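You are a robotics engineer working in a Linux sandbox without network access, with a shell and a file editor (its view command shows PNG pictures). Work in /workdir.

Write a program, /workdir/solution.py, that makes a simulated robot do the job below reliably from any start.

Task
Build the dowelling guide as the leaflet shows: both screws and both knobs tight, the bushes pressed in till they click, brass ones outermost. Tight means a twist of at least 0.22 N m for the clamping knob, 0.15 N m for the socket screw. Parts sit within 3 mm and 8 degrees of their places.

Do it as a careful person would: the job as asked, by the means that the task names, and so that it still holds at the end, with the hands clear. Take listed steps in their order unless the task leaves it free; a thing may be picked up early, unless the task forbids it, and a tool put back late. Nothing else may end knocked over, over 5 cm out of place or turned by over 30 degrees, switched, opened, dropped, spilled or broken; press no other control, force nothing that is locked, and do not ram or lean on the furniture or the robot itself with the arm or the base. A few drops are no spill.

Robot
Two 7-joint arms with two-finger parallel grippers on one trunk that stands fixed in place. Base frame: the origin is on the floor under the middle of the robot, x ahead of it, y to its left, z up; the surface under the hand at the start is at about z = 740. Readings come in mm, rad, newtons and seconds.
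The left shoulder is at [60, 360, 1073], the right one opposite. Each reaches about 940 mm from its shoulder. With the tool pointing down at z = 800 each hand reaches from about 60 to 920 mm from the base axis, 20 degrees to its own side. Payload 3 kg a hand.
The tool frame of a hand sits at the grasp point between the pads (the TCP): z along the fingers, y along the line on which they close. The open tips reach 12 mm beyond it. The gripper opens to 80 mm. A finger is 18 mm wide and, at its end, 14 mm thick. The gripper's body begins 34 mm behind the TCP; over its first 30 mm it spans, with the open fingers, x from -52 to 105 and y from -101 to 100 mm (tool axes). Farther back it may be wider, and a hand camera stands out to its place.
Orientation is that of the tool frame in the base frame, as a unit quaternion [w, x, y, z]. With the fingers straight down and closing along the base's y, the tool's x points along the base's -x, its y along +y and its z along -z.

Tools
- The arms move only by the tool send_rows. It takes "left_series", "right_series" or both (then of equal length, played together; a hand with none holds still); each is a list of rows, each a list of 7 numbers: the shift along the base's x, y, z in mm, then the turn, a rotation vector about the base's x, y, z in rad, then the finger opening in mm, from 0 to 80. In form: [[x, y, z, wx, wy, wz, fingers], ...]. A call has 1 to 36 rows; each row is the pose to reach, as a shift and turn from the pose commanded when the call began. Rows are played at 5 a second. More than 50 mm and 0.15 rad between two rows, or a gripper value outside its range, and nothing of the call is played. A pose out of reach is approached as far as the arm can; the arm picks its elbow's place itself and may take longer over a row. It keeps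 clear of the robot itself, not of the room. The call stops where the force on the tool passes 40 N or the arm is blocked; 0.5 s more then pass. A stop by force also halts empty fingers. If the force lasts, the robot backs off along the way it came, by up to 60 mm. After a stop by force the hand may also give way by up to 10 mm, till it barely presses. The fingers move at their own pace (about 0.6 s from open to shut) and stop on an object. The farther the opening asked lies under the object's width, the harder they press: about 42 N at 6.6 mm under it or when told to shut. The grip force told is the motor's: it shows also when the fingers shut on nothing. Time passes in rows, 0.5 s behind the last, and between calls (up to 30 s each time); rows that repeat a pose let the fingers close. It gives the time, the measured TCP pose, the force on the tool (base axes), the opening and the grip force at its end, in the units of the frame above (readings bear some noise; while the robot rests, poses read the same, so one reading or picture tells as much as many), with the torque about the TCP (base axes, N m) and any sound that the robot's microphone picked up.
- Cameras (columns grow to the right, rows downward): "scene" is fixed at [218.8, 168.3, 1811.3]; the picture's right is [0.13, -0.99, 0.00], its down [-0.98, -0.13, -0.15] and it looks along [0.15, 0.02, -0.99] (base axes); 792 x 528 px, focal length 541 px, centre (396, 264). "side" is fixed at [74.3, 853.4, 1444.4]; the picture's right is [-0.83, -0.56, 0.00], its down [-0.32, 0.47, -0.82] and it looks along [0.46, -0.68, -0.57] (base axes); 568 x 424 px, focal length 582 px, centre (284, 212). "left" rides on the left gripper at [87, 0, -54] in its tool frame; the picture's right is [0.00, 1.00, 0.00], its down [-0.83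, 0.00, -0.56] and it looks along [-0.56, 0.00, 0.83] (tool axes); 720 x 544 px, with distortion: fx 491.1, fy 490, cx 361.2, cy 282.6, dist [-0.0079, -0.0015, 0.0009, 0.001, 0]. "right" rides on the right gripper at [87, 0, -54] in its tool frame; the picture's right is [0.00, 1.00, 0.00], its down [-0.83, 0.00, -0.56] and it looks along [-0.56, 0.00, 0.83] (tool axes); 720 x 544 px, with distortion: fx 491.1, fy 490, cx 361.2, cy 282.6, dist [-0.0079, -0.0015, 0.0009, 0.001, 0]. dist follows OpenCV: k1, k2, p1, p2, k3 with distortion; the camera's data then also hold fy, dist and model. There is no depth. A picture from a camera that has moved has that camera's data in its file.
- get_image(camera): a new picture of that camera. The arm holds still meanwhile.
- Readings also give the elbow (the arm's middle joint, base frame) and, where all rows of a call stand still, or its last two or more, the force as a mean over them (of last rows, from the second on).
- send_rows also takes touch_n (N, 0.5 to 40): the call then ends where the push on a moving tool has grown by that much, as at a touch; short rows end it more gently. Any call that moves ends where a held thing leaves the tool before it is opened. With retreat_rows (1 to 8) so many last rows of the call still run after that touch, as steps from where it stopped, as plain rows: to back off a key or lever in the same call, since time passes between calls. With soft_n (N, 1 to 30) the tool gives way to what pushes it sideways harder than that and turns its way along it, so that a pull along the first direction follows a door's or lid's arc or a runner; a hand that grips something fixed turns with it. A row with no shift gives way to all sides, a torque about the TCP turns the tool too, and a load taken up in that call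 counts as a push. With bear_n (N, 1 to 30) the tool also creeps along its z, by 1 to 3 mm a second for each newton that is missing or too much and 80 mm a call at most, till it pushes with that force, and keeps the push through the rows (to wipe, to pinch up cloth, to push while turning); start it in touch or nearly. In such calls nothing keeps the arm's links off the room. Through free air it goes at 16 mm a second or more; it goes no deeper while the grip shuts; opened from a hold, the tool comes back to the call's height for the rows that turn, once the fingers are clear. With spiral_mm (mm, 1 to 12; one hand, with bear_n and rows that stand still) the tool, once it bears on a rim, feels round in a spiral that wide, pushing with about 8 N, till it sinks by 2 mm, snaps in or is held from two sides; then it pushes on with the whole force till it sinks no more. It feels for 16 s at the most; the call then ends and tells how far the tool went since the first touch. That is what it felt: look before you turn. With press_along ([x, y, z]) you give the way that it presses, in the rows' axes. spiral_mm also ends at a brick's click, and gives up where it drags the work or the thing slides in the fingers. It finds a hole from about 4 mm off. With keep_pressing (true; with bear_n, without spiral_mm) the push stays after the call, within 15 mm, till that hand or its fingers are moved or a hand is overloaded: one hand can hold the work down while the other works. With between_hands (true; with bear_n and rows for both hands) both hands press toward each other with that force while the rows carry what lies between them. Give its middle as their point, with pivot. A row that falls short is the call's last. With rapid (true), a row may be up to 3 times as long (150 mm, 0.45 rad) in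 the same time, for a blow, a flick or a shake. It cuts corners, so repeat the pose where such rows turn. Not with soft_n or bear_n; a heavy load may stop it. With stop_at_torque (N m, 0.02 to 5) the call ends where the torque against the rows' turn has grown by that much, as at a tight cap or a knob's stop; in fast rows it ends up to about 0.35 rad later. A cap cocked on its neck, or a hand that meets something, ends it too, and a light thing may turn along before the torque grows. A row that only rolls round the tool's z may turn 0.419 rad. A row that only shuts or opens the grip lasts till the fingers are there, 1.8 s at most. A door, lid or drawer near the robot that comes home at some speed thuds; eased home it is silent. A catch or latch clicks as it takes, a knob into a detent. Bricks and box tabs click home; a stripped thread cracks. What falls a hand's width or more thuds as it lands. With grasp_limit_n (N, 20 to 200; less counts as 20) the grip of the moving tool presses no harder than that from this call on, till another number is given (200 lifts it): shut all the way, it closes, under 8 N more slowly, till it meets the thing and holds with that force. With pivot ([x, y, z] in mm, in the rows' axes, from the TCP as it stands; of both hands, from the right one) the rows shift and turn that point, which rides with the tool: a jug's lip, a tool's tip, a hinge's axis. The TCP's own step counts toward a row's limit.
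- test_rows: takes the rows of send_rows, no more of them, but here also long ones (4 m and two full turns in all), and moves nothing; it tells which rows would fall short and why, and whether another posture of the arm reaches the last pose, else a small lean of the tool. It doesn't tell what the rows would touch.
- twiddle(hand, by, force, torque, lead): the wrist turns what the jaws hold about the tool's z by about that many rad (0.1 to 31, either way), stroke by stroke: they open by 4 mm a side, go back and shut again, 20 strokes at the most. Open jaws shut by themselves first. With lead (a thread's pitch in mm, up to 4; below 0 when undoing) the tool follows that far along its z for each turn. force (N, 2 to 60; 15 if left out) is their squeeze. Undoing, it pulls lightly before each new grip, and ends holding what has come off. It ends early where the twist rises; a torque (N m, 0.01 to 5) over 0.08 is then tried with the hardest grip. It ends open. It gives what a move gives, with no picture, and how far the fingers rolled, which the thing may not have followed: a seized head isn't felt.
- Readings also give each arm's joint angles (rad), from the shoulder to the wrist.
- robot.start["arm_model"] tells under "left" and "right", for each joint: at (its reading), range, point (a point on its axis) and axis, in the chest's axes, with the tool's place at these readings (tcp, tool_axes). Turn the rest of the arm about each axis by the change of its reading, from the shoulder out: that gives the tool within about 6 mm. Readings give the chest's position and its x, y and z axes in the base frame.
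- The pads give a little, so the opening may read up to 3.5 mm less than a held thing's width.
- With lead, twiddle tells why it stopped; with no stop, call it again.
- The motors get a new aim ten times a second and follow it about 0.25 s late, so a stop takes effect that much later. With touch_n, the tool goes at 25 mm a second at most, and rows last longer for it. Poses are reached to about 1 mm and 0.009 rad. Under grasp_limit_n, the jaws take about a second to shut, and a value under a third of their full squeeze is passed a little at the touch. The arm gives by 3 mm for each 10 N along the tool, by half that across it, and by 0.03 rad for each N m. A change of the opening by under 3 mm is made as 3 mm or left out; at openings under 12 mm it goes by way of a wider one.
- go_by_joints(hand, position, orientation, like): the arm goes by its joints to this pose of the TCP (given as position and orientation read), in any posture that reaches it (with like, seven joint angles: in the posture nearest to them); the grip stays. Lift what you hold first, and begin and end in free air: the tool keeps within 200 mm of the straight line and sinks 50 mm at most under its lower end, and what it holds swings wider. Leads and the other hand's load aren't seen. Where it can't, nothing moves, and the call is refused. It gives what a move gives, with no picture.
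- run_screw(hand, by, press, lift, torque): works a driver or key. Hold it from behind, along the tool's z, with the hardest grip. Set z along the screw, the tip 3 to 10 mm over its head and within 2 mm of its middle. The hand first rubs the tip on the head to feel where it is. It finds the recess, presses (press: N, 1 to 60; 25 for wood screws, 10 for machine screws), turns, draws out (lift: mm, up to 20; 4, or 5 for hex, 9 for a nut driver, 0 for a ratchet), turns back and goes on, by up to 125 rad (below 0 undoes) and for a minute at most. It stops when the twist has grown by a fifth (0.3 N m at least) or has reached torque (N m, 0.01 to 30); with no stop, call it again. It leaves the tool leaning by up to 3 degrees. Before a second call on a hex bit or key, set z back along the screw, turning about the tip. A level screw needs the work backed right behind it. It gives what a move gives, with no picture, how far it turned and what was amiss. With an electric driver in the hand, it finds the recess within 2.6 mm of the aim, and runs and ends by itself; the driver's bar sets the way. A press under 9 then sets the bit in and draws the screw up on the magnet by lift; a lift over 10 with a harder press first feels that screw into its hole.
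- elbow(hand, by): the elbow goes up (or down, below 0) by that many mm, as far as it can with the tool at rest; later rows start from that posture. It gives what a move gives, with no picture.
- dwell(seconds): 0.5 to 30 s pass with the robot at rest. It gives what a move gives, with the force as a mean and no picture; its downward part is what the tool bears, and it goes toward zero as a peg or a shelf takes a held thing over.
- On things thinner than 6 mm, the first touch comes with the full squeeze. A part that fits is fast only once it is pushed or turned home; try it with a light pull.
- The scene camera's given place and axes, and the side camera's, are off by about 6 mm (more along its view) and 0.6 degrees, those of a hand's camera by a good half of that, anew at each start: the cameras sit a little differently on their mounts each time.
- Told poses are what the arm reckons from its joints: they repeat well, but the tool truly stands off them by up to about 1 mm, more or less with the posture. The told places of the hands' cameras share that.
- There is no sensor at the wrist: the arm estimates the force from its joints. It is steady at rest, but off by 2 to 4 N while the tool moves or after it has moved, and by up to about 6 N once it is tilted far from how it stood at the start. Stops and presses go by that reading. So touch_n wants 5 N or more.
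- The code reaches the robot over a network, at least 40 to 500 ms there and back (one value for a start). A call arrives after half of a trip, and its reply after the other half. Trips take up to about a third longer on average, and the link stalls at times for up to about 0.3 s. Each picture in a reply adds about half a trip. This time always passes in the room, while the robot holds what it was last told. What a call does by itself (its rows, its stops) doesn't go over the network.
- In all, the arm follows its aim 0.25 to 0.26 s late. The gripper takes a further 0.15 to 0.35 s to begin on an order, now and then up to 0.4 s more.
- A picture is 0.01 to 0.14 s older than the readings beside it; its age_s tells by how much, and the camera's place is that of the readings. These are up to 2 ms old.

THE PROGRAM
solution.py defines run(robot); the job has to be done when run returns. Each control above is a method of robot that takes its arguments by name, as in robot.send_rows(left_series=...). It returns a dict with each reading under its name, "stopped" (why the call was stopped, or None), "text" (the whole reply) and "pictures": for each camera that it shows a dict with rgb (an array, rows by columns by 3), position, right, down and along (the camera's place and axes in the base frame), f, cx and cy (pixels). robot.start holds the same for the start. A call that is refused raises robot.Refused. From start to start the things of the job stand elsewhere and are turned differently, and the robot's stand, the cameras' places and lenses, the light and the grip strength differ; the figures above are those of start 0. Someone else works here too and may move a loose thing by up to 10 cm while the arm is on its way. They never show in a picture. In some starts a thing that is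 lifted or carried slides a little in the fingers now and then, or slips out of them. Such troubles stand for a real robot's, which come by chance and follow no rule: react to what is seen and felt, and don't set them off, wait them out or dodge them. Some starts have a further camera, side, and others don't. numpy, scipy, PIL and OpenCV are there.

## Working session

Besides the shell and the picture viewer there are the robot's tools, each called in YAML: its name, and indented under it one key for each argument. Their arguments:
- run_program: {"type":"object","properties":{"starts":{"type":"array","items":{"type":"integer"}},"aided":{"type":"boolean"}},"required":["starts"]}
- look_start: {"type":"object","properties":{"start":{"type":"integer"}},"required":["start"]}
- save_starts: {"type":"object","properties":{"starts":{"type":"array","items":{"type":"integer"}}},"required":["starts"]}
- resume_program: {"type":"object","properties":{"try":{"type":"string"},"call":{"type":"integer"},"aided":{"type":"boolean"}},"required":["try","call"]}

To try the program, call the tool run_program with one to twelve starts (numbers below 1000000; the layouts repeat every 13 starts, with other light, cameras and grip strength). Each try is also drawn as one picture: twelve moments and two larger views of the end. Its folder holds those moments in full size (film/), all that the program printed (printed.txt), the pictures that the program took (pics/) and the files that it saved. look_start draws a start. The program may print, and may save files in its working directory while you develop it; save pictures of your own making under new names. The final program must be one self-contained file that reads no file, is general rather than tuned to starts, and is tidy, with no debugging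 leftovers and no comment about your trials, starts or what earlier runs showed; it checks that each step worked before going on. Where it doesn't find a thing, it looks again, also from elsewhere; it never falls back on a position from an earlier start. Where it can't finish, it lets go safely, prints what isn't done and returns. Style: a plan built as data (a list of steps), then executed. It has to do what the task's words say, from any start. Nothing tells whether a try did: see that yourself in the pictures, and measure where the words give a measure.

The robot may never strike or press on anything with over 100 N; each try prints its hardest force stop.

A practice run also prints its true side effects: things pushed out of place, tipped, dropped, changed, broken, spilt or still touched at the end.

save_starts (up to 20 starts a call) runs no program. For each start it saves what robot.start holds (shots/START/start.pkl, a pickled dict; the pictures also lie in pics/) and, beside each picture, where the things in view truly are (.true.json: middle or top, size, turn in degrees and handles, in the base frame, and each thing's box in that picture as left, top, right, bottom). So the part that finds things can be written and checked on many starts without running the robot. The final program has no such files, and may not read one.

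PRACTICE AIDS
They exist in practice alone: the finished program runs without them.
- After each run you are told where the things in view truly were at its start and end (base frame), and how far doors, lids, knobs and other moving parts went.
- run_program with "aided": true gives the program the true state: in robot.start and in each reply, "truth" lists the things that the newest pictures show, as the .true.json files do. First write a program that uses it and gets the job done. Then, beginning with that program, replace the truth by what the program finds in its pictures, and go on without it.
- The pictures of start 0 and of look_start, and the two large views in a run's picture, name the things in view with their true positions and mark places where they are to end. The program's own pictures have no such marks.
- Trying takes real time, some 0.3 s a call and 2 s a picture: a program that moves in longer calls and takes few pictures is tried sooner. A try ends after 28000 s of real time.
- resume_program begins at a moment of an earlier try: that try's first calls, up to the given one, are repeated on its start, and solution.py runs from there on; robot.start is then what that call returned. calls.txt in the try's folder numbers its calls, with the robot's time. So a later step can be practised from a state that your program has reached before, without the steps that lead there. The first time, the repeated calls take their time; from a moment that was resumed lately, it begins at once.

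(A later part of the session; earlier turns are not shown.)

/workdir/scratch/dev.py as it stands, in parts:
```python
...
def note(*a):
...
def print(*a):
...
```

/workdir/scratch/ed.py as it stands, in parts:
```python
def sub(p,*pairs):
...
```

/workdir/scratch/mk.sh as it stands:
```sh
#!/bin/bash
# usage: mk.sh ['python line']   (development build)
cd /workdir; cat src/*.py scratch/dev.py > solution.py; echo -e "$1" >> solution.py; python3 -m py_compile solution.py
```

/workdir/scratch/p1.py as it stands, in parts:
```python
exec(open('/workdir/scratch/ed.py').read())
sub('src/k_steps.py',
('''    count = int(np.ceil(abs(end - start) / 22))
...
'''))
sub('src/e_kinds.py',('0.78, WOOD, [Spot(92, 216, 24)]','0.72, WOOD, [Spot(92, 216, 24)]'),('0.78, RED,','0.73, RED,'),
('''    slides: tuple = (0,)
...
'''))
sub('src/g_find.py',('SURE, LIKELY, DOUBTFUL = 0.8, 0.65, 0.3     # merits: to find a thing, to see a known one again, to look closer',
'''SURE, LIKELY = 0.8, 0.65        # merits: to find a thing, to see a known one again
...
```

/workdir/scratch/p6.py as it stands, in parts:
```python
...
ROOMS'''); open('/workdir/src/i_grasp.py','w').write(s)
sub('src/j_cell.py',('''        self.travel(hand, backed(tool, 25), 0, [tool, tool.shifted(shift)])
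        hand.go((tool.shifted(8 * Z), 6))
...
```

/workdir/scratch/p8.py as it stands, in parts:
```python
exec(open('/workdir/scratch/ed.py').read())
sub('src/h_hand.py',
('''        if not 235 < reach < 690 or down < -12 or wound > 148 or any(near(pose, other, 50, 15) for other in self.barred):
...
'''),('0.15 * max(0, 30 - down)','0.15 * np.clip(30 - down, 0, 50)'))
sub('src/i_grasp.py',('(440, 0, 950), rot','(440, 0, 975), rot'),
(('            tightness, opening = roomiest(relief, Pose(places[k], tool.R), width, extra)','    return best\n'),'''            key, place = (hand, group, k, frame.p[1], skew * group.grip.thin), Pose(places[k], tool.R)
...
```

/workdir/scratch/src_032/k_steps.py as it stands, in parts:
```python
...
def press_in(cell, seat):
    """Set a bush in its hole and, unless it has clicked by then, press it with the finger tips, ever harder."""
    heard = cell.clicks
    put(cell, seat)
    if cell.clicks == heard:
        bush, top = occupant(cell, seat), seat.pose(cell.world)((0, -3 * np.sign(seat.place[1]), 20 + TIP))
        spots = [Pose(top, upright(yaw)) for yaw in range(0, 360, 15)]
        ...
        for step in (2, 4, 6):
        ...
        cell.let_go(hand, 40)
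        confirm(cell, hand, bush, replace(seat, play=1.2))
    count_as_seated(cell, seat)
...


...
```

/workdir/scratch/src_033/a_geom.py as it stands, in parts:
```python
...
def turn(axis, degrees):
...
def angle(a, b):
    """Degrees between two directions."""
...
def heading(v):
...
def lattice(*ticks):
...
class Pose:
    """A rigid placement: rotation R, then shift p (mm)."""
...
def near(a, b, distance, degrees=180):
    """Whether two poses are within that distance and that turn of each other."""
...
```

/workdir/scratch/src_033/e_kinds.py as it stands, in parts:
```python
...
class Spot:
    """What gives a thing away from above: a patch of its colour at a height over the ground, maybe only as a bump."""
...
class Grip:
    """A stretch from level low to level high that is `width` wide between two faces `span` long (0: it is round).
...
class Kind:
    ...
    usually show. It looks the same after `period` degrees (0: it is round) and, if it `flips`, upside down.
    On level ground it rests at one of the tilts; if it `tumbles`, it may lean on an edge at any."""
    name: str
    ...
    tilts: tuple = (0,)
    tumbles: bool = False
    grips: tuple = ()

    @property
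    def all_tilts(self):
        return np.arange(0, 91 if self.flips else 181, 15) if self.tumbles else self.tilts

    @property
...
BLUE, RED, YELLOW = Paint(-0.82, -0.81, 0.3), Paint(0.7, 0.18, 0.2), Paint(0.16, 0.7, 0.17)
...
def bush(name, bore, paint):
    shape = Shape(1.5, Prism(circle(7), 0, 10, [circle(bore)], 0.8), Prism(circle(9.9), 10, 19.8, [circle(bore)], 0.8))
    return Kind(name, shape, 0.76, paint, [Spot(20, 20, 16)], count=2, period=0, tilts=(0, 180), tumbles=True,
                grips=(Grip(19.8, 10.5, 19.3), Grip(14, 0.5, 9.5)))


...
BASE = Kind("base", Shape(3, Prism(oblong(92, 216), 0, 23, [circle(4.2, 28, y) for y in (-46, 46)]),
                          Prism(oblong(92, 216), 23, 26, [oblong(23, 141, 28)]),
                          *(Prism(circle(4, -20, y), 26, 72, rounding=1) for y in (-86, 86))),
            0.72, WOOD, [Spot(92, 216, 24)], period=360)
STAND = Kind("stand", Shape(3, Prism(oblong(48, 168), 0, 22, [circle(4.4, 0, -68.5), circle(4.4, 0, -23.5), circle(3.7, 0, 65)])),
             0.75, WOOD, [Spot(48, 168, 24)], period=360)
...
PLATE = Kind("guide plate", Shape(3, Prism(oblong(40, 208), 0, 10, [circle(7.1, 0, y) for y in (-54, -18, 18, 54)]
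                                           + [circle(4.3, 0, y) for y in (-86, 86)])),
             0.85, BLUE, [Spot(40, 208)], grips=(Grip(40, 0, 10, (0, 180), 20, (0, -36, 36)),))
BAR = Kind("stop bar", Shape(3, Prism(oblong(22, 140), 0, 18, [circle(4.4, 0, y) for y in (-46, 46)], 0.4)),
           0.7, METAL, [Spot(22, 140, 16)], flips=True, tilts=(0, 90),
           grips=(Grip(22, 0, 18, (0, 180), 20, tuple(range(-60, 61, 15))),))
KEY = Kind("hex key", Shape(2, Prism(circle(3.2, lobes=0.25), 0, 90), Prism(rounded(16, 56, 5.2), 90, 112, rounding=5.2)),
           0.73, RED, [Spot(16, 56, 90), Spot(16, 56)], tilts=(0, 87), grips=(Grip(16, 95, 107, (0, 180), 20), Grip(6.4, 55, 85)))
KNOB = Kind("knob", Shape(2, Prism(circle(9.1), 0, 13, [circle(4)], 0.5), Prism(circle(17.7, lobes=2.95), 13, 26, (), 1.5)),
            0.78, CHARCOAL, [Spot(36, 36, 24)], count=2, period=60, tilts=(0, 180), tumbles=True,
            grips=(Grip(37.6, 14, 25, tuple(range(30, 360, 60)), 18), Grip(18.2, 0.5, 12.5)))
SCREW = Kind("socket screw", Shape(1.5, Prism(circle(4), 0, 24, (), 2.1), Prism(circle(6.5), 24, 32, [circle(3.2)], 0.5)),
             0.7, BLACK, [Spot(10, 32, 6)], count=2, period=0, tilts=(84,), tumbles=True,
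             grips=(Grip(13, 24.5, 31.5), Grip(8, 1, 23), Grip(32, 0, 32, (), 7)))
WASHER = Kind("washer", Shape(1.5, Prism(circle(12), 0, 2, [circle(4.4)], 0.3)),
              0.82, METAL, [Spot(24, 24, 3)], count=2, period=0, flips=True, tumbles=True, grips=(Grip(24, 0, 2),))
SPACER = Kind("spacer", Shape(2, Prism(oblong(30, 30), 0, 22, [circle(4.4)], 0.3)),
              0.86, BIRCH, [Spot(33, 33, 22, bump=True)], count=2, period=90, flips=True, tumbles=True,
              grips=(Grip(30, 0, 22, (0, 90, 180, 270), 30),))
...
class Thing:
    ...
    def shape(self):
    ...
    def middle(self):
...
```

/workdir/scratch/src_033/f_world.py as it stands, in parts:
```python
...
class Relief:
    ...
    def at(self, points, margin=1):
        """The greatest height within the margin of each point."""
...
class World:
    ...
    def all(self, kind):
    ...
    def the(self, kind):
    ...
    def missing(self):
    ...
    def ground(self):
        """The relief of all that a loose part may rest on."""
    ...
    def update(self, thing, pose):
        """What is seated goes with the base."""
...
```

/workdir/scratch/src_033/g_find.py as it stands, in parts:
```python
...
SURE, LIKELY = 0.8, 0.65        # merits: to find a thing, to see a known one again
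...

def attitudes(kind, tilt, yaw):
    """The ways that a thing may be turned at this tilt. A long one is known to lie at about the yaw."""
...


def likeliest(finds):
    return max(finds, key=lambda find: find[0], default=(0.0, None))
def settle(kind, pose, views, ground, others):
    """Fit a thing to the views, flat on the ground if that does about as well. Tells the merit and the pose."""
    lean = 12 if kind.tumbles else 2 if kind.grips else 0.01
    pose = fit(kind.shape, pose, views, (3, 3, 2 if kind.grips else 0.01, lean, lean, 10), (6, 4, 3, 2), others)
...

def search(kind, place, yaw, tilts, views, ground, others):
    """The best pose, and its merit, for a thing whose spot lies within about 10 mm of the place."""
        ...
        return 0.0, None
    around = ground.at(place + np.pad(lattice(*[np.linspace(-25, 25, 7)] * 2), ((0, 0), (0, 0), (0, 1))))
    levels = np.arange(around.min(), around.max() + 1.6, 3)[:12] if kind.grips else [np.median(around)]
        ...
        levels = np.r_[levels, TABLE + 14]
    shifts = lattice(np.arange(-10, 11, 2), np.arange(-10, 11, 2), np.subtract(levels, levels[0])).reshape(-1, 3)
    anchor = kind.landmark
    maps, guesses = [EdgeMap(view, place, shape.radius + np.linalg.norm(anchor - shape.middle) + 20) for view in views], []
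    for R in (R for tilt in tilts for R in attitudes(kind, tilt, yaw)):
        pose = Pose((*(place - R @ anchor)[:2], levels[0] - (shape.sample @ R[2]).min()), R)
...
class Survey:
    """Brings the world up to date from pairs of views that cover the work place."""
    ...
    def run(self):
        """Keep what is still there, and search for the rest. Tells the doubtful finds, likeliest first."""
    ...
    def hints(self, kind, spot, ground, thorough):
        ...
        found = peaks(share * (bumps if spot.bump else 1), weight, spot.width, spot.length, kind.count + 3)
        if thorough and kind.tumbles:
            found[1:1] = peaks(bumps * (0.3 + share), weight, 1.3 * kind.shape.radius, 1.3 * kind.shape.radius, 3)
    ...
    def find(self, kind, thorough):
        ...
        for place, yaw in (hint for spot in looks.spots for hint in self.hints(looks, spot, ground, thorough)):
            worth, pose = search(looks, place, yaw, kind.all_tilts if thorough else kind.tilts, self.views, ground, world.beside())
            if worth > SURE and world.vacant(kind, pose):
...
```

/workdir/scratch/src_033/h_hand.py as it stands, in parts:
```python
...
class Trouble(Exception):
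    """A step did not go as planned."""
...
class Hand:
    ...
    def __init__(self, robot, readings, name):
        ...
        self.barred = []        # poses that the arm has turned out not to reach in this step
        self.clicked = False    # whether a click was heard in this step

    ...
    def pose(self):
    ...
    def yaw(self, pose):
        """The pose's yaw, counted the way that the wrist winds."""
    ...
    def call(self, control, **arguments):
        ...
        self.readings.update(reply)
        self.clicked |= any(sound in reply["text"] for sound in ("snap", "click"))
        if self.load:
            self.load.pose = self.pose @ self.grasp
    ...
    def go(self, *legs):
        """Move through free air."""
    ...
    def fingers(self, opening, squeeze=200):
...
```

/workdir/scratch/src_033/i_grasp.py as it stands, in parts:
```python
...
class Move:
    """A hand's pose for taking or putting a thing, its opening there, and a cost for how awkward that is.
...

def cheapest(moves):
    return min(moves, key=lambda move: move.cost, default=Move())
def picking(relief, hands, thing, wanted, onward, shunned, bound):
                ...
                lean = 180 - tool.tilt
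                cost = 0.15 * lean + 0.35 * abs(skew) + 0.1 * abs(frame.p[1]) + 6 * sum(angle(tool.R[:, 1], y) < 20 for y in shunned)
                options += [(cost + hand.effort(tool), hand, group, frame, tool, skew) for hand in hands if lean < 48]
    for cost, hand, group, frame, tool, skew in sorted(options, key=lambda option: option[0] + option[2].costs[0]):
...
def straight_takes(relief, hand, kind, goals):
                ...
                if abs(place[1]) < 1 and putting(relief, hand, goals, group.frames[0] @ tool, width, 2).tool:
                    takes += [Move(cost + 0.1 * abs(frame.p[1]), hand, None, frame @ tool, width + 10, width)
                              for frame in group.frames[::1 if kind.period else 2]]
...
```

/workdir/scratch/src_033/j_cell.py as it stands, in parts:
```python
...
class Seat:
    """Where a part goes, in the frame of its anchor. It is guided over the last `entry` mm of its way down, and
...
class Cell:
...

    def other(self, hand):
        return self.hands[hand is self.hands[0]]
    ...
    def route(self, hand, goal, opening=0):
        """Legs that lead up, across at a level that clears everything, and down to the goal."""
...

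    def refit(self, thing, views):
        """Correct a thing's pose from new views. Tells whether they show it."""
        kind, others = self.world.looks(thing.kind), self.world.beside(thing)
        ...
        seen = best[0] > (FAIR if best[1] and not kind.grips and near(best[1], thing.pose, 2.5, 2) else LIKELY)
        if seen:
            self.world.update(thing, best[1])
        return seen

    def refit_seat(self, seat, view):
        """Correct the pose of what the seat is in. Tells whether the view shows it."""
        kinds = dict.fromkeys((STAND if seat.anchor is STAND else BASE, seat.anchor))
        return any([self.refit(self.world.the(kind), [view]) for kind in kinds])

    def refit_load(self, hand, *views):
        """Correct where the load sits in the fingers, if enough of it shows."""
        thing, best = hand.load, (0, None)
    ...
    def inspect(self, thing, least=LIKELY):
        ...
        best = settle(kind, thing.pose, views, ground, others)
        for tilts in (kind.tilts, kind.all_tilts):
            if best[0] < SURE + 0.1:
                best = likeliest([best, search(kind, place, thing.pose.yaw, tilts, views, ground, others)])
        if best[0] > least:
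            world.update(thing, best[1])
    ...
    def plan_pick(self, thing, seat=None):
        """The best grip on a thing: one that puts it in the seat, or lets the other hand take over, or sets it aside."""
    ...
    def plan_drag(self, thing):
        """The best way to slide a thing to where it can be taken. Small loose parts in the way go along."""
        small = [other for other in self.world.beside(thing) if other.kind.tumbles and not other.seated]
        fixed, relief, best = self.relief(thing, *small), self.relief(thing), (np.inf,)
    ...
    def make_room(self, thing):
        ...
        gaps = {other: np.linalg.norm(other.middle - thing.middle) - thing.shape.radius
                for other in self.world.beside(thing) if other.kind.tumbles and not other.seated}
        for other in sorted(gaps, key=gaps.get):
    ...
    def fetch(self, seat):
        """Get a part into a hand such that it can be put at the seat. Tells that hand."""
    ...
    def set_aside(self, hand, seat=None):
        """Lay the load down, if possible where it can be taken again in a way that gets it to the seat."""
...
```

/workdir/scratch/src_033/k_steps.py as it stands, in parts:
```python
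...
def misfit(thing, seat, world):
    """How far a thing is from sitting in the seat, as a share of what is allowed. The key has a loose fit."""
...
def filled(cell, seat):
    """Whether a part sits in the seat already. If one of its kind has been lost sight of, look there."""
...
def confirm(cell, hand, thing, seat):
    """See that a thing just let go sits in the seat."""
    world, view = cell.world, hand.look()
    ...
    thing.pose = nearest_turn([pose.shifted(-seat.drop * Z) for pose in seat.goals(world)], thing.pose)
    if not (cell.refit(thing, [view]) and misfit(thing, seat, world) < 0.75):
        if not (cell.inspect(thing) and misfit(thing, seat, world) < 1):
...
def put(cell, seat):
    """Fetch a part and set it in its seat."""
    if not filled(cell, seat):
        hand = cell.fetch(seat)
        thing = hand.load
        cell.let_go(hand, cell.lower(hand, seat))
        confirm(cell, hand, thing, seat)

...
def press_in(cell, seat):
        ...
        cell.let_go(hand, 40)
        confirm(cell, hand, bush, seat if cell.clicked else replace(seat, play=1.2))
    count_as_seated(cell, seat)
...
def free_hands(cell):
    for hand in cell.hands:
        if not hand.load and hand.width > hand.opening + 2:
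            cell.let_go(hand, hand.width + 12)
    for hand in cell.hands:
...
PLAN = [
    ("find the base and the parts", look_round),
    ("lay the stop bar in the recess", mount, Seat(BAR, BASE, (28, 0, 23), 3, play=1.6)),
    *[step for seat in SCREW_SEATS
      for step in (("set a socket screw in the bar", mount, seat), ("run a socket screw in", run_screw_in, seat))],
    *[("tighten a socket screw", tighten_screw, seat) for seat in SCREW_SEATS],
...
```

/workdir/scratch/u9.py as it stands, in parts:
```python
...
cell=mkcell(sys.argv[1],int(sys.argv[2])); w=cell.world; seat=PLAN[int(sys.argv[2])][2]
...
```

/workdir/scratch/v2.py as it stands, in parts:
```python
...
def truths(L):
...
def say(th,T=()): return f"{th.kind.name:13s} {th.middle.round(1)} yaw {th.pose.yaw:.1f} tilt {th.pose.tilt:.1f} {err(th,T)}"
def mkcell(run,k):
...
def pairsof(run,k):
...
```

```bash
cd /workdir; cat src/a_geom.py src/c_shape.py
```

```text
from dataclasses import dataclass, replace
from functools import cache
from itertools import islice, product

import cv2
import numpy as np
from scipy import ndimage
from scipy.spatial.transform import Rotation

X, Y, Z = np.eye(3)


# ---------------------------------------------------------------- geometry

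def unit(v):
    v = np.asarray(v, float)
    return v / np.maximum(np.linalg.norm(v, axis=-1, keepdims=True), 1e-9)


def rot(vector):
    return cv2.Rodrigues(np.asarray(vector, float))[0]


def rotvec(matrix):
    return Rotation.from_matrix(matrix).as_rotvec()


def turn(axis, degrees):
    return rot(unit(axis) * np.radians(degrees))


def angle(a, b):
    """Degrees between two directions."""
    return float(np.degrees(np.arccos(np.clip(unit(a) @ unit(b), -1, 1))))


def swing(a, b):
    """The shortest rotation that takes direction a to direction b."""
    axis = np.cross(a, b)
    if np.linalg.norm(axis) < 1e-6:
        axis = np.cross(a, X if abs(unit(a)[0]) < 0.9 else Y)
    return turn(axis, angle(a, b))


def heading(v):
    return float(np.degrees(np.arctan2(v[1], v[0])))


def wrap(degrees, period=360.0):
    return (degrees + period / 2) % period - period / 2


def lattice(*ticks):
    return np.stack(np.meshgrid(*ticks, indexing="ij"), -1)


class Pose:
    """A rigid placement: rotation R, then shift p (mm)."""

    def __init__(self, p=(0, 0, 0), R=None):
        self.p = np.array(p, float)
        self.R = np.eye(3) if R is None else np.array(R, float)

    def __call__(self, points):
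        return np.asarray(points, float) @ self.R.T + self.p

    def __matmul__(self, other):
        return Pose(self(other.p), self.R @ other.R)

    def inv(self):
        return Pose(-self.R.T @ self.p, self.R.T)

    def shifted(self, shift):
        return Pose(self.p + shift, self.R)

    def turned(self, R, about=None):
        about = self.p if about is None else np.asarray(about, float)
        return Pose(about + R @ (self.p - about), R @ self.R)

    @property
    def axis(self):
        return self.R[:, 2]

    @property
    def tilt(self):
        return angle(self.axis, Z)

    @property
    def yaw(self):
        return heading(self.R[:, 0])


def near(a, b, distance, degrees=180):
    """Whether two poses are within that distance and that turn of each other."""
    return np.linalg.norm(a.p - b.p) <= distance and np.trace(a.R @ b.R.T) >= 1 + 2 * np.cos(np.radians(degrees)) - 1e-9


# ---------------------------------------------------------------- shapes

def circle(radius, x=0.0, y=0.0, lobes=0.0):
    a = np.linspace(0, 2 * np.pi, 72, endpoint=False)
    radius = radius + lobes * np.cos(6 * a)
    return np.column_stack([x + radius * np.cos(a), y + radius * np.sin(a)])


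def oblong(length, width, x=0.0, y=0.0):
    return np.array([[1, 1], [-1, 1], [-1, -1], [1, -1]]) * (length / 2, width / 2) + (x, y)


def rounded(length, width, radius):
    return np.repeat(oblong(length - 2 * radius, width - 2 * radius), 18, 0) + circle(radius)


class Prism:
    """An outline (counter-clockwise) with holes, drawn out from level low to level high, its rims rounded."""
    CELL = 0.25

    def __init__(self, outline, low, high, holes=(), rounding=0.0):
        self.outline, self.low, self.high, self.holes, self.rounding = outline, low, high, holes, rounding
        self.corner = outline.min(0) - 1
        self.mask = np.zeros(np.ceil((outline.max(0) + 1 - self.corner) / self.CELL).astype(int)[::-1], np.uint8)
        for value, ring in [(1, outline)] + [(0, hole) for hole in holes]:
            cv2.fillPoly(self.mask, [np.round((ring - self.corner) / self.CELL).astype(np.int32)], value)

    def placed(self, pose):
        """The same prism at an upright pose."""
        outline, *holes = (ring @ pose.R[:2, :2].T + pose.p[:2] for ring in (self.outline, *self.holes))
        return Prism(outline, self.low + pose.p[2], self.high + pose.p[2], holes, self.rounding)

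    def contains(self, points):
        inside = (points[..., 2] > self.low) & (points[..., 2] < self.high)
        cell = np.round((points[inside][:, :2] - self.corner) / self.CELL).astype(int)
        ix, iy = (np.clip(cell[:, k], 0, self.mask.shape[1 - k] - 1) for k in (0, 1))
        inside[inside] = self.mask[iy, ix] > 0
        return inside

    def rims(self, spacing):
        """Points on the upper and lower rims: place, tangent, the normals of the two faces that meet there,
        the rounding, and whether the rim is a hole's."""
        for ring, is_hole in [(self.outline, False)] + [(hole[::-1], True) for hole in self.holes]:
            closed = np.vstack([ring, ring[:1]])
            run = np.r_[0, np.cumsum(np.linalg.norm(np.diff(closed, axis=0), axis=1))]
            count = max(16, int(run[-1] / spacing))
            at = (np.arange(count) + 0.5) * run[-1] / count
            xy = np.column_stack([np.interp(at, run, closed[:, k]) for k in (0, 1)])
            tangent = np.pad(unit(np.diff(closed, axis=0))[np.searchsorted(run, at) - 1], ((0, 0), (0, 1)))
            for level, up in ((self.high, 1), (self.low, -1)):
                yield (np.column_stack([xy, np.full(count, level)]), tangent, np.cross(tangent, Z),
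                       np.tile(up * Z, (count, 1)), np.full(count, self.rounding), np.full(count, is_hole))

    def uprights(self, eye, spacing):
        """Points on the upright lines that show from eye: outlines against the background, and corners."""
        sides = np.roll(self.outline, -1, 0) - self.outline
        offset = eye[:2] - self.outline
        facing = sides[:, 1] * offset[:, 0] - sides[:, 0] * offset[:, 1] > 0
        before = np.roll(facing, 1)
        corners = self.outline[facing | before if len(sides) == 4 else facing != before]
        height = self.high - self.low - 2 * self.rounding
        count = max(1, int(height / spacing))
        levels = self.low + self.rounding + (np.arange(count) + 0.5) * height / count
        return np.column_stack([np.repeat(corners, count, 0), np.tile(levels, len(corners))])

    def skin(self, spacing):
        """Points all over the surface, the holes left closed."""
        ring = np.vstack([rim[0] for rim in self.rims(spacing) if not rim[5][0] and rim[3][0, 2] > 0])[:, :2]
        face = lattice(*(np.arange(a, b, spacing) for a, b in zip(self.outline.min(0), self.outline.max(0))))
        filled = Prism(self.outline, -1, 1).contains(np.pad(face, ((0, 0), (0, 0), (0, 1))))
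        levels = np.linspace(self.low, self.high, 2 + int((self.high - self.low) / spacing))
        layers = [(ring, level) for level in levels] + [(face[filled], self.low), (face[filled], self.high)]
        return np.vstack([np.column_stack([xy, np.full(len(xy), level)]) for xy, level in layers])


class Shape:
    """A solid made of prisms, which can tell the edges that show from a viewpoint."""
    MARCH = np.array([0.8, 1.3, 2, 3, 4, 5.5, 7, 9, 11, 13.5, 16, 19, 22, 26, 30, 35, 41, 48, 56, 65, 75, 86])

    def __init__(self, spacing, *prisms):
        self.prisms, self.spacing = prisms, spacing
        rims = [np.concatenate(column) for column in zip(*(rim for prism in prisms for rim in prism.rims(spacing)))]
        point, _, side, cap = rims[:4]
        covered = self.contains(point - 0.4 * side + 0.4 * cap)
        flush = self.contains(point + 0.4 * side - 0.4 * cap) | covered & ~self.contains(point + 0.4 * side + 0.4 * cap)
        rims[4] = rims[4] * ~covered
        self.rims = [column[~flush] for column in rims]
        self.skin = np.vstack([prism.skin(1.4) for prism in prisms]).astype(np.float32)
        self.sample = np.random.default_rng(0).permutation(self.skin)[:400].astype(float)
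        self.middle = self.skin[:, 2].max() / 2 * Z
        self.radius = float(np.linalg.norm(self.skin - self.middle, axis=1).max())

    def contains(self, points):
        return np.any([prism.contains(points) for prism in self.prisms], axis=0)

    def hides(self, points, eye):
        return self.contains(points[:, None] + unit(eye - points)[:, None] * self.MARCH[:, None]).any(1)

    def screens(self, points, eye):
        """Like hides, for points of other things."""
        sight = unit(eye - points)
        nearest = ((self.middle - points) * sight).sum(1)
        close = np.linalg.norm(points + nearest[:, None] * sight - self.middle, axis=1) < self.radius
        runs = nearest[close, None] + np.arange(-self.radius, self.radius, 1.8)
        close[close] = (self.contains(points[close, None] + sight[close, None] * runs[..., None]) & (runs > 1.5)).any(1)
        return close

    def edges(self, eye):
        """Points on the edges that show from eye, and their tangents."""
        point, tangent, side, cap, rounding, hole = self.rims
        sight = unit(eye - point)
        cap_shows, side_shows = (sight * cap).sum(1) > 0.05, (sight * side).sum(1) > 0.05
        crease = cap_shows & side_shows
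        keep = (cap_shows | side_shows & ~hole) & ~(crease & (rounding > 2))
        keep[keep] = ~self.hides((point + 0.3 * side + 0.3 * cap)[keep], eye)
        grazed = unit(np.cross(tangent, sight))
        grazed *= np.sign((grazed * (side + cap)).sum(1, keepdims=True))
        point = point + rounding[:, None] * (np.where(crease[:, None], unit(side + cap), grazed) - side - cap)
        upright = np.vstack([prism.uprights(eye, self.spacing) for prism in self.prisms])
        aside = 0.45 * unit(np.cross(eye - upright, Z))
        upright = upright[~(self.hides(upright + aside, eye) & self.hides(upright - aside, eye))]
        return np.vstack([point[keep], upright]), np.vstack([tangent[keep], np.tile(Z, (len(upright), 1))])
```

```bash
cd /workdir; cat > scratch/p34.py <<'EOF'
exec(open('/workdir/scratch/ed.py').read())
sub('src/e_kinds.py',
 ('''    On level ground it rests at one of the tilts; if it `tumbles`, it may lean on an edge at any."""''',
  '''    On level ground it rests at one of the tilts; it may lean on other things at any tilt up to `steepest`."""'''),
 ('    tumbles: bool = False\n','    steepest: float = 0\n'),
 ('''    def all_tilts(self):
        return np.arange(0, 91 if self.flips else 181, 15) if self.tumbles else self.tilts
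''','''    def small(self):
        return self.shape.radius < 40
'''),
 ('tilts=(0, 180), tumbles=True,\n                grips','tilts=(0, 180), steepest=180,\n                grips'),
 ('0.85, BLUE, [Spot(40, 208)], grips','0.85, BLUE, [Spot(40, 208)], steepest=75, grips'),
 ('''flips=True, tilts=(0, 90),
           grips=(Grip(22, 0, 18, (0, 180), 20, tuple(range(-60, 61, 15))),))''',
  '''flips=True, tilts=(0, 90), steepest=90,
           grips=tuple(Grip(width, 0, 18, sides, 20, tuple(range(-60, 61, 15))) for width, sides in ((22, (0, 180)), (18, ()))))'''),
 ('''tilts=(0, 87), grips=(Grip(16''','''tilts=(0, 87), steepest=120,
           grips=(Grip(16'''),
 ('period=60, tilts=(0, 180), tumbles=True','period=60, tilts=(0, 180), steepest=180'),
 ('tilts=(84,), tumbles=True','tilts=(84,), steepest=180'),
 ('flips=True, tumbles=True, grips=(Grip(24','flips=True, steepest=90, grips=(Grip(24'),
 ('period=90, flips=True, tumbles=True','period=90, flips=True, steepest=90'))
sub('src/g_find.py',
 (('def attitudes(kind, tilt, yaw):','def likeliest'),'''def attitudes(kind, yaw, leaning):
    """The ways that a thing may be turned, on level ground or leaning. A long one is known to lie at about the yaw."""
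    step, leaning = min(15.0, 230 / kind.shape.radius), leaning and kind.steepest
    for tilt in np.arange(0, kind.steepest + 1, 15) if leaning else kind.tilts:
        if kind.small:
            yaws = np.linspace(0, 360, 1 + int(360 / step * np.sin(np.radians(tilt))), endpoint=False)
            pitches, spins = [0], np.arange(0, kind.period or 1, step)
        else:
            yaws = [yaw + flip + off for flip in (0, 180) for off in np.arange(-5, 5.1, step)]
            pitches, spins = np.arange(-28, 29, 7) if leaning else [0], [0]
        for way, pitch, spin in product(yaws, pitches, spins):
            yield turn(Z, way) @ turn(X, pitch) @ turn(Y, tilt) @ turn(Z, spin)


'''),
 ('lean = 12 if kind.tumbles else','lean = 12 if kind.small else'),
 ('def search(kind, place, yaw, tilts, views','def search(kind, place, yaw, leaning, views'),
 (('    around = ground.at(place + np.pad','    shifts = lattice'),'''    ticks = np.linspace(-1, 1, 7) * (max(25, shape.radius) if kind.grips else 25)
    around = ground.at(place + lattice(ticks, ticks, [0]))
    if kind.small:
        levels = np.arange(around.min(), around.max() + 1.6, 3)[:12]
    else:
        levels = np.unique(around.round())[:8] if kind.grips else [np.median(around)]
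'''),
 ('for R in (R for tilt in tilts for R in attitudes(kind, tilt, yaw)):','for R in attitudes(kind, yaw, leaning):'),
 ('if thorough and kind.tumbles:','if thorough and kind.small:'),
 ('search(looks, place, yaw, kind.all_tilts if thorough else kind.tilts, self.views','search(looks, place, yaw, thorough, self.views'))
sub('src/i_grasp.py',
 ('''                cost = 0.15 * lean + 0.35 * abs(skew) + 0.1 * abs(frame.p[1]) + 6 * sum(angle(tool.R[:, 1], y) < 20 for y in shunned)
''','''                cost = 0.15 * lean + 0.35 * abs(skew) + droop(frame) + 6 * sum(angle(tool.R[:, 1], y) < 20 for y in shunned)
'''),
 ('Move(cost + 0.1 * abs(frame.p[1]), hand','Move(cost + droop(frame), hand'),
 ('def cheapest(moves):','''def droop(frame):
    """A cost for holding a long thing off its middle. Held by its very end, it may turn out of the fingers."""
    return 0.1 * abs(frame.p[1]) + 60 * (abs(frame.p[1]) > 50)


def cheapest(moves):'''))
sub('src/j_cell.py',
 ('''        for tilts in (kind.tilts, kind.all_tilts):
            if best[0] < SURE + 0.1:
                best = likeliest([best, search(kind, place, thing.pose.yaw, tilts, views, ground, others)])
''','''        for leaning in (False, True):
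            if best[0] < SURE + 0.1:
                best = likeliest([best, search(kind, place, heading(thing.pose.R[:, 1]) - 90, leaning, views, ground, others)])
'''),
 ('if other.kind.tumbles and not other.seated]','if other.kind.small and not other.seated]'),
 ('if other.kind.tumbles and not other.seated}','if other.kind.small and not other.seated}'),
 (('    def refit_seat(self','    def refit_load'),'''    def refit_seat(self, seat, view):
        """Correct the pose of what the seat is in. Tells whether the view shows it."""
        carrier, anchor = (self.world.the(kind) for kind in (STAND if seat.anchor is STAND else BASE, seat.anchor))
        seen = self.refit(carrier, [view])
        return anchor is not carrier and self.refit(anchor, [view], 1.5 if seen else np.inf) or seen

'''),
 ('''    def refit(self, thing, views):
        """Correct a thing's pose from new views. Tells whether they show it."""''',
  '''    def refit(self, thing, views, most=np.inf):
        """Correct a thing's pose from new views, unless by more than `most` mm. Tells whether they show it."""'''),
 ('''        if seen:
            self.world.update(thing, best[1])
        return seen''','''        if seen and near(best[1], thing.pose, most):
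            self.world.update(thing, best[1])
        return seen'''),
 ('''    def other(self, hand):''','''    def forget_clicks(self):
        for hand in self.hands:
            hand.clicked = False

    def other(self, hand):'''))
sub('src/k_steps.py',
 ('''    """See that a thing just let go sits in the seat."""''','''    """See that a thing just let go sits in the seat, unless it was heard to click in."""'''),
 ('''    if not (cell.refit(thing, [view]) and misfit(thing, seat, world) < 0.75):''','''    if not (cell.clicked or cell.refit(thing, [view]) and misfit(thing, seat, world) < 0.75):'''),
 ('''    if not filled(cell, seat):
        hand = cell.fetch(seat)
        thing = hand.load
''','''    if not filled(cell, seat):
        hand = cell.fetch(seat)
        thing = hand.load
        cell.forget_clicks()
'''),
 ('confirm(cell, hand, bush, seat if cell.clicked else replace(seat, play=1.2))','confirm(cell, hand, bush, replace(seat, play=1.2))'),
 ('''    for hand in cell.hands:
        hand.barred, hand.clicked = [], False
''','''    cell.forget_clicks()
    for hand in cell.hands:
        hand.barred = []
'''))
sub('src/h_hand.py',('# whether a click was heard in this step','# whether the part in work has been heard to click'))
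EOF
python3 scratch/p34.py; grep -n "tumbles\|all_tilts" src/*.py; cat scratch/ed.py
```

```text
def sub(p,*pairs):
    p='/workdir/'+p; s=open(p).read()
    for a,b in pairs:
        if isinstance(a,tuple):
            i=s.index(a[0]); j=s.index(a[1],i) if a[1] else len(s); s=s[:i]+b+s[j:]
        else:
            assert s.count(a)==1,(p,a,s.count(a)); s=s.replace(a,b)
    open(p,'w').write(s)
```

```bash
cd /workdir; cat runs/0[23]*/trace.txt | grep -o -E "['\"][^'\"]*(snap|click|heard)[^'\"]*['\"]" | sed -E 's/[0-9]+(\.[0-9]+)?/N/g' | sort | uniq -c | sort -rn | cut -c1-260 | head -20
```

```text
     69 'heard: snap'
     11 'heard: thud'
      3 'heard: thud, thud'
      1 'heard: thud, thud, thud, thud'
      1 'heard: pop'
```

```bash
cd /workdir; python3 - <<'EOF'
exec(open('/workdir/scratch/ed.py').read())
sub('src/h_hand.py',('''        self.clicked |= any(sound in reply["text"] for sound in ("snap", "click"))
''','''        heard = reply["text"].partition("heard:")[2].partition("\\n")[0]
        self.clicked |= "snap" in heard or "click" in heard
'''))
EOF
for r in runs/0[23]*; do awk '/^STEP/{s=$2} /heard: snap/{print s}' $r/trace.txt 2>/dev/null; done | sort | uniq -c
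cat > scratch/x1.py <<'EOF'
exec(open('/workdir/scratch/v2.py').read())
def _mv(m): return f"cost {m.cost:5.1f} {m.hand.name:5s} lean {180-m.tool.tilt:.0f} yaw {m.hand.yaw(m.tool):.0f} held{m.held.p.round(1)} psi {180-m.held.tilt:.0f} w {m.width} o {m.opening}" if m.tool else 'NONE'
L,pairs=pairsof(sys.argv[1],int(sys.argv[2])); cell=mkcell(sys.argv[1],1); w=cell.world
t=time.process_time(); s=Survey(w,cell.centre,pairs); d=s.run(); print(time.process_time()-t)
T=truths(L[60:80])
print([k.name for k in w.missing()]); print(*[say(x,T) for x in w.all(BAR)+d],sep='\n')
for x in w.all(BAR): print(_mv(cell.plan_pick(x,PLAN[1][2])))
EOF
timeout 500 python3 scratch/x1.py 033_start88 2;  timeout 200 python3 scratch/u9.py 033_start88 1
```

```text
     18 18
     18 19
     17 20
     16 21
10.94035393
[]
stop bar      [628.2  80.  769.7] yaw 67.7 tilt 18.5 err[ 0.2  0.  -0.3] yaw -25.0 tilt 162
cost  14.7 left  lean 8 yaw -22 held[ 0.   2.8 19.6] psi 15 w 22 o 34
stop bar      [701.8 -56.8 749. ] yaw -2.9 tilt 0.0  NONE
     drag left [709.   2. 771.] lean 12 yaw 0 [  0. 100.   0.] cost  28.8 left  lean 16 yaw -93 held[ 0.  30.  25.7] psi 0 w 22 o 42
```

```bash
cd /workdir; cat >> scratch/dev.py <<'EOF'
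def drops(*kinds):
    """development: replace the plan by drop tests"""
    def test(kind,n):
        state={}
        def action(cell):
            seat=cell.key_seat if kind is KEY else Seat(BAR,BASE,(28,0,23),3) if kind is BAR else Seat(PLATE,BASE,(-20,0,48),14) if kind is PLATE else Seat(kind,BASE,(-20,86,60),8)
            if kind is KEY and 'd' in state and filled(cell,seat): return note('FILLED')
            hand=cell.fetch(seat)
            if 'd' not in state:
                state['d']=1; rng=np.random.default_rng(int(abs(cell.centre[1])*100)+n)
                if not (kind is KEY and n%2):
                    p=cell.world.the(BASE).pose((rng.uniform(-80,80),rng.uniform(-140,140),0))
                    hand.go(*cell.route(hand,Pose((*p[:2],800),turn(Z,rng.uniform(-30,30))@hand.pose.R))[:2])
                note('DROP',say(hand.load)); hand.load=None; hand.fingers(hand.width+10); raise Trouble('test drop')
            if kind is KEY: put(cell,seat)
            else: cell.set_aside(hand)
            note('RECOVERED')
        return (f'drop {kind.name}',action)
    PLAN[1:-1]=[test(k,n) for n,k in enumerate(kinds)]
EOF
scratch/mk.sh 'LIMIT=2600; TROUBLES=22; drops(KEY,BAR,KEY,PLATE,BAR,KEY,PLATE,BAR)'
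```

```text
(no output)
```

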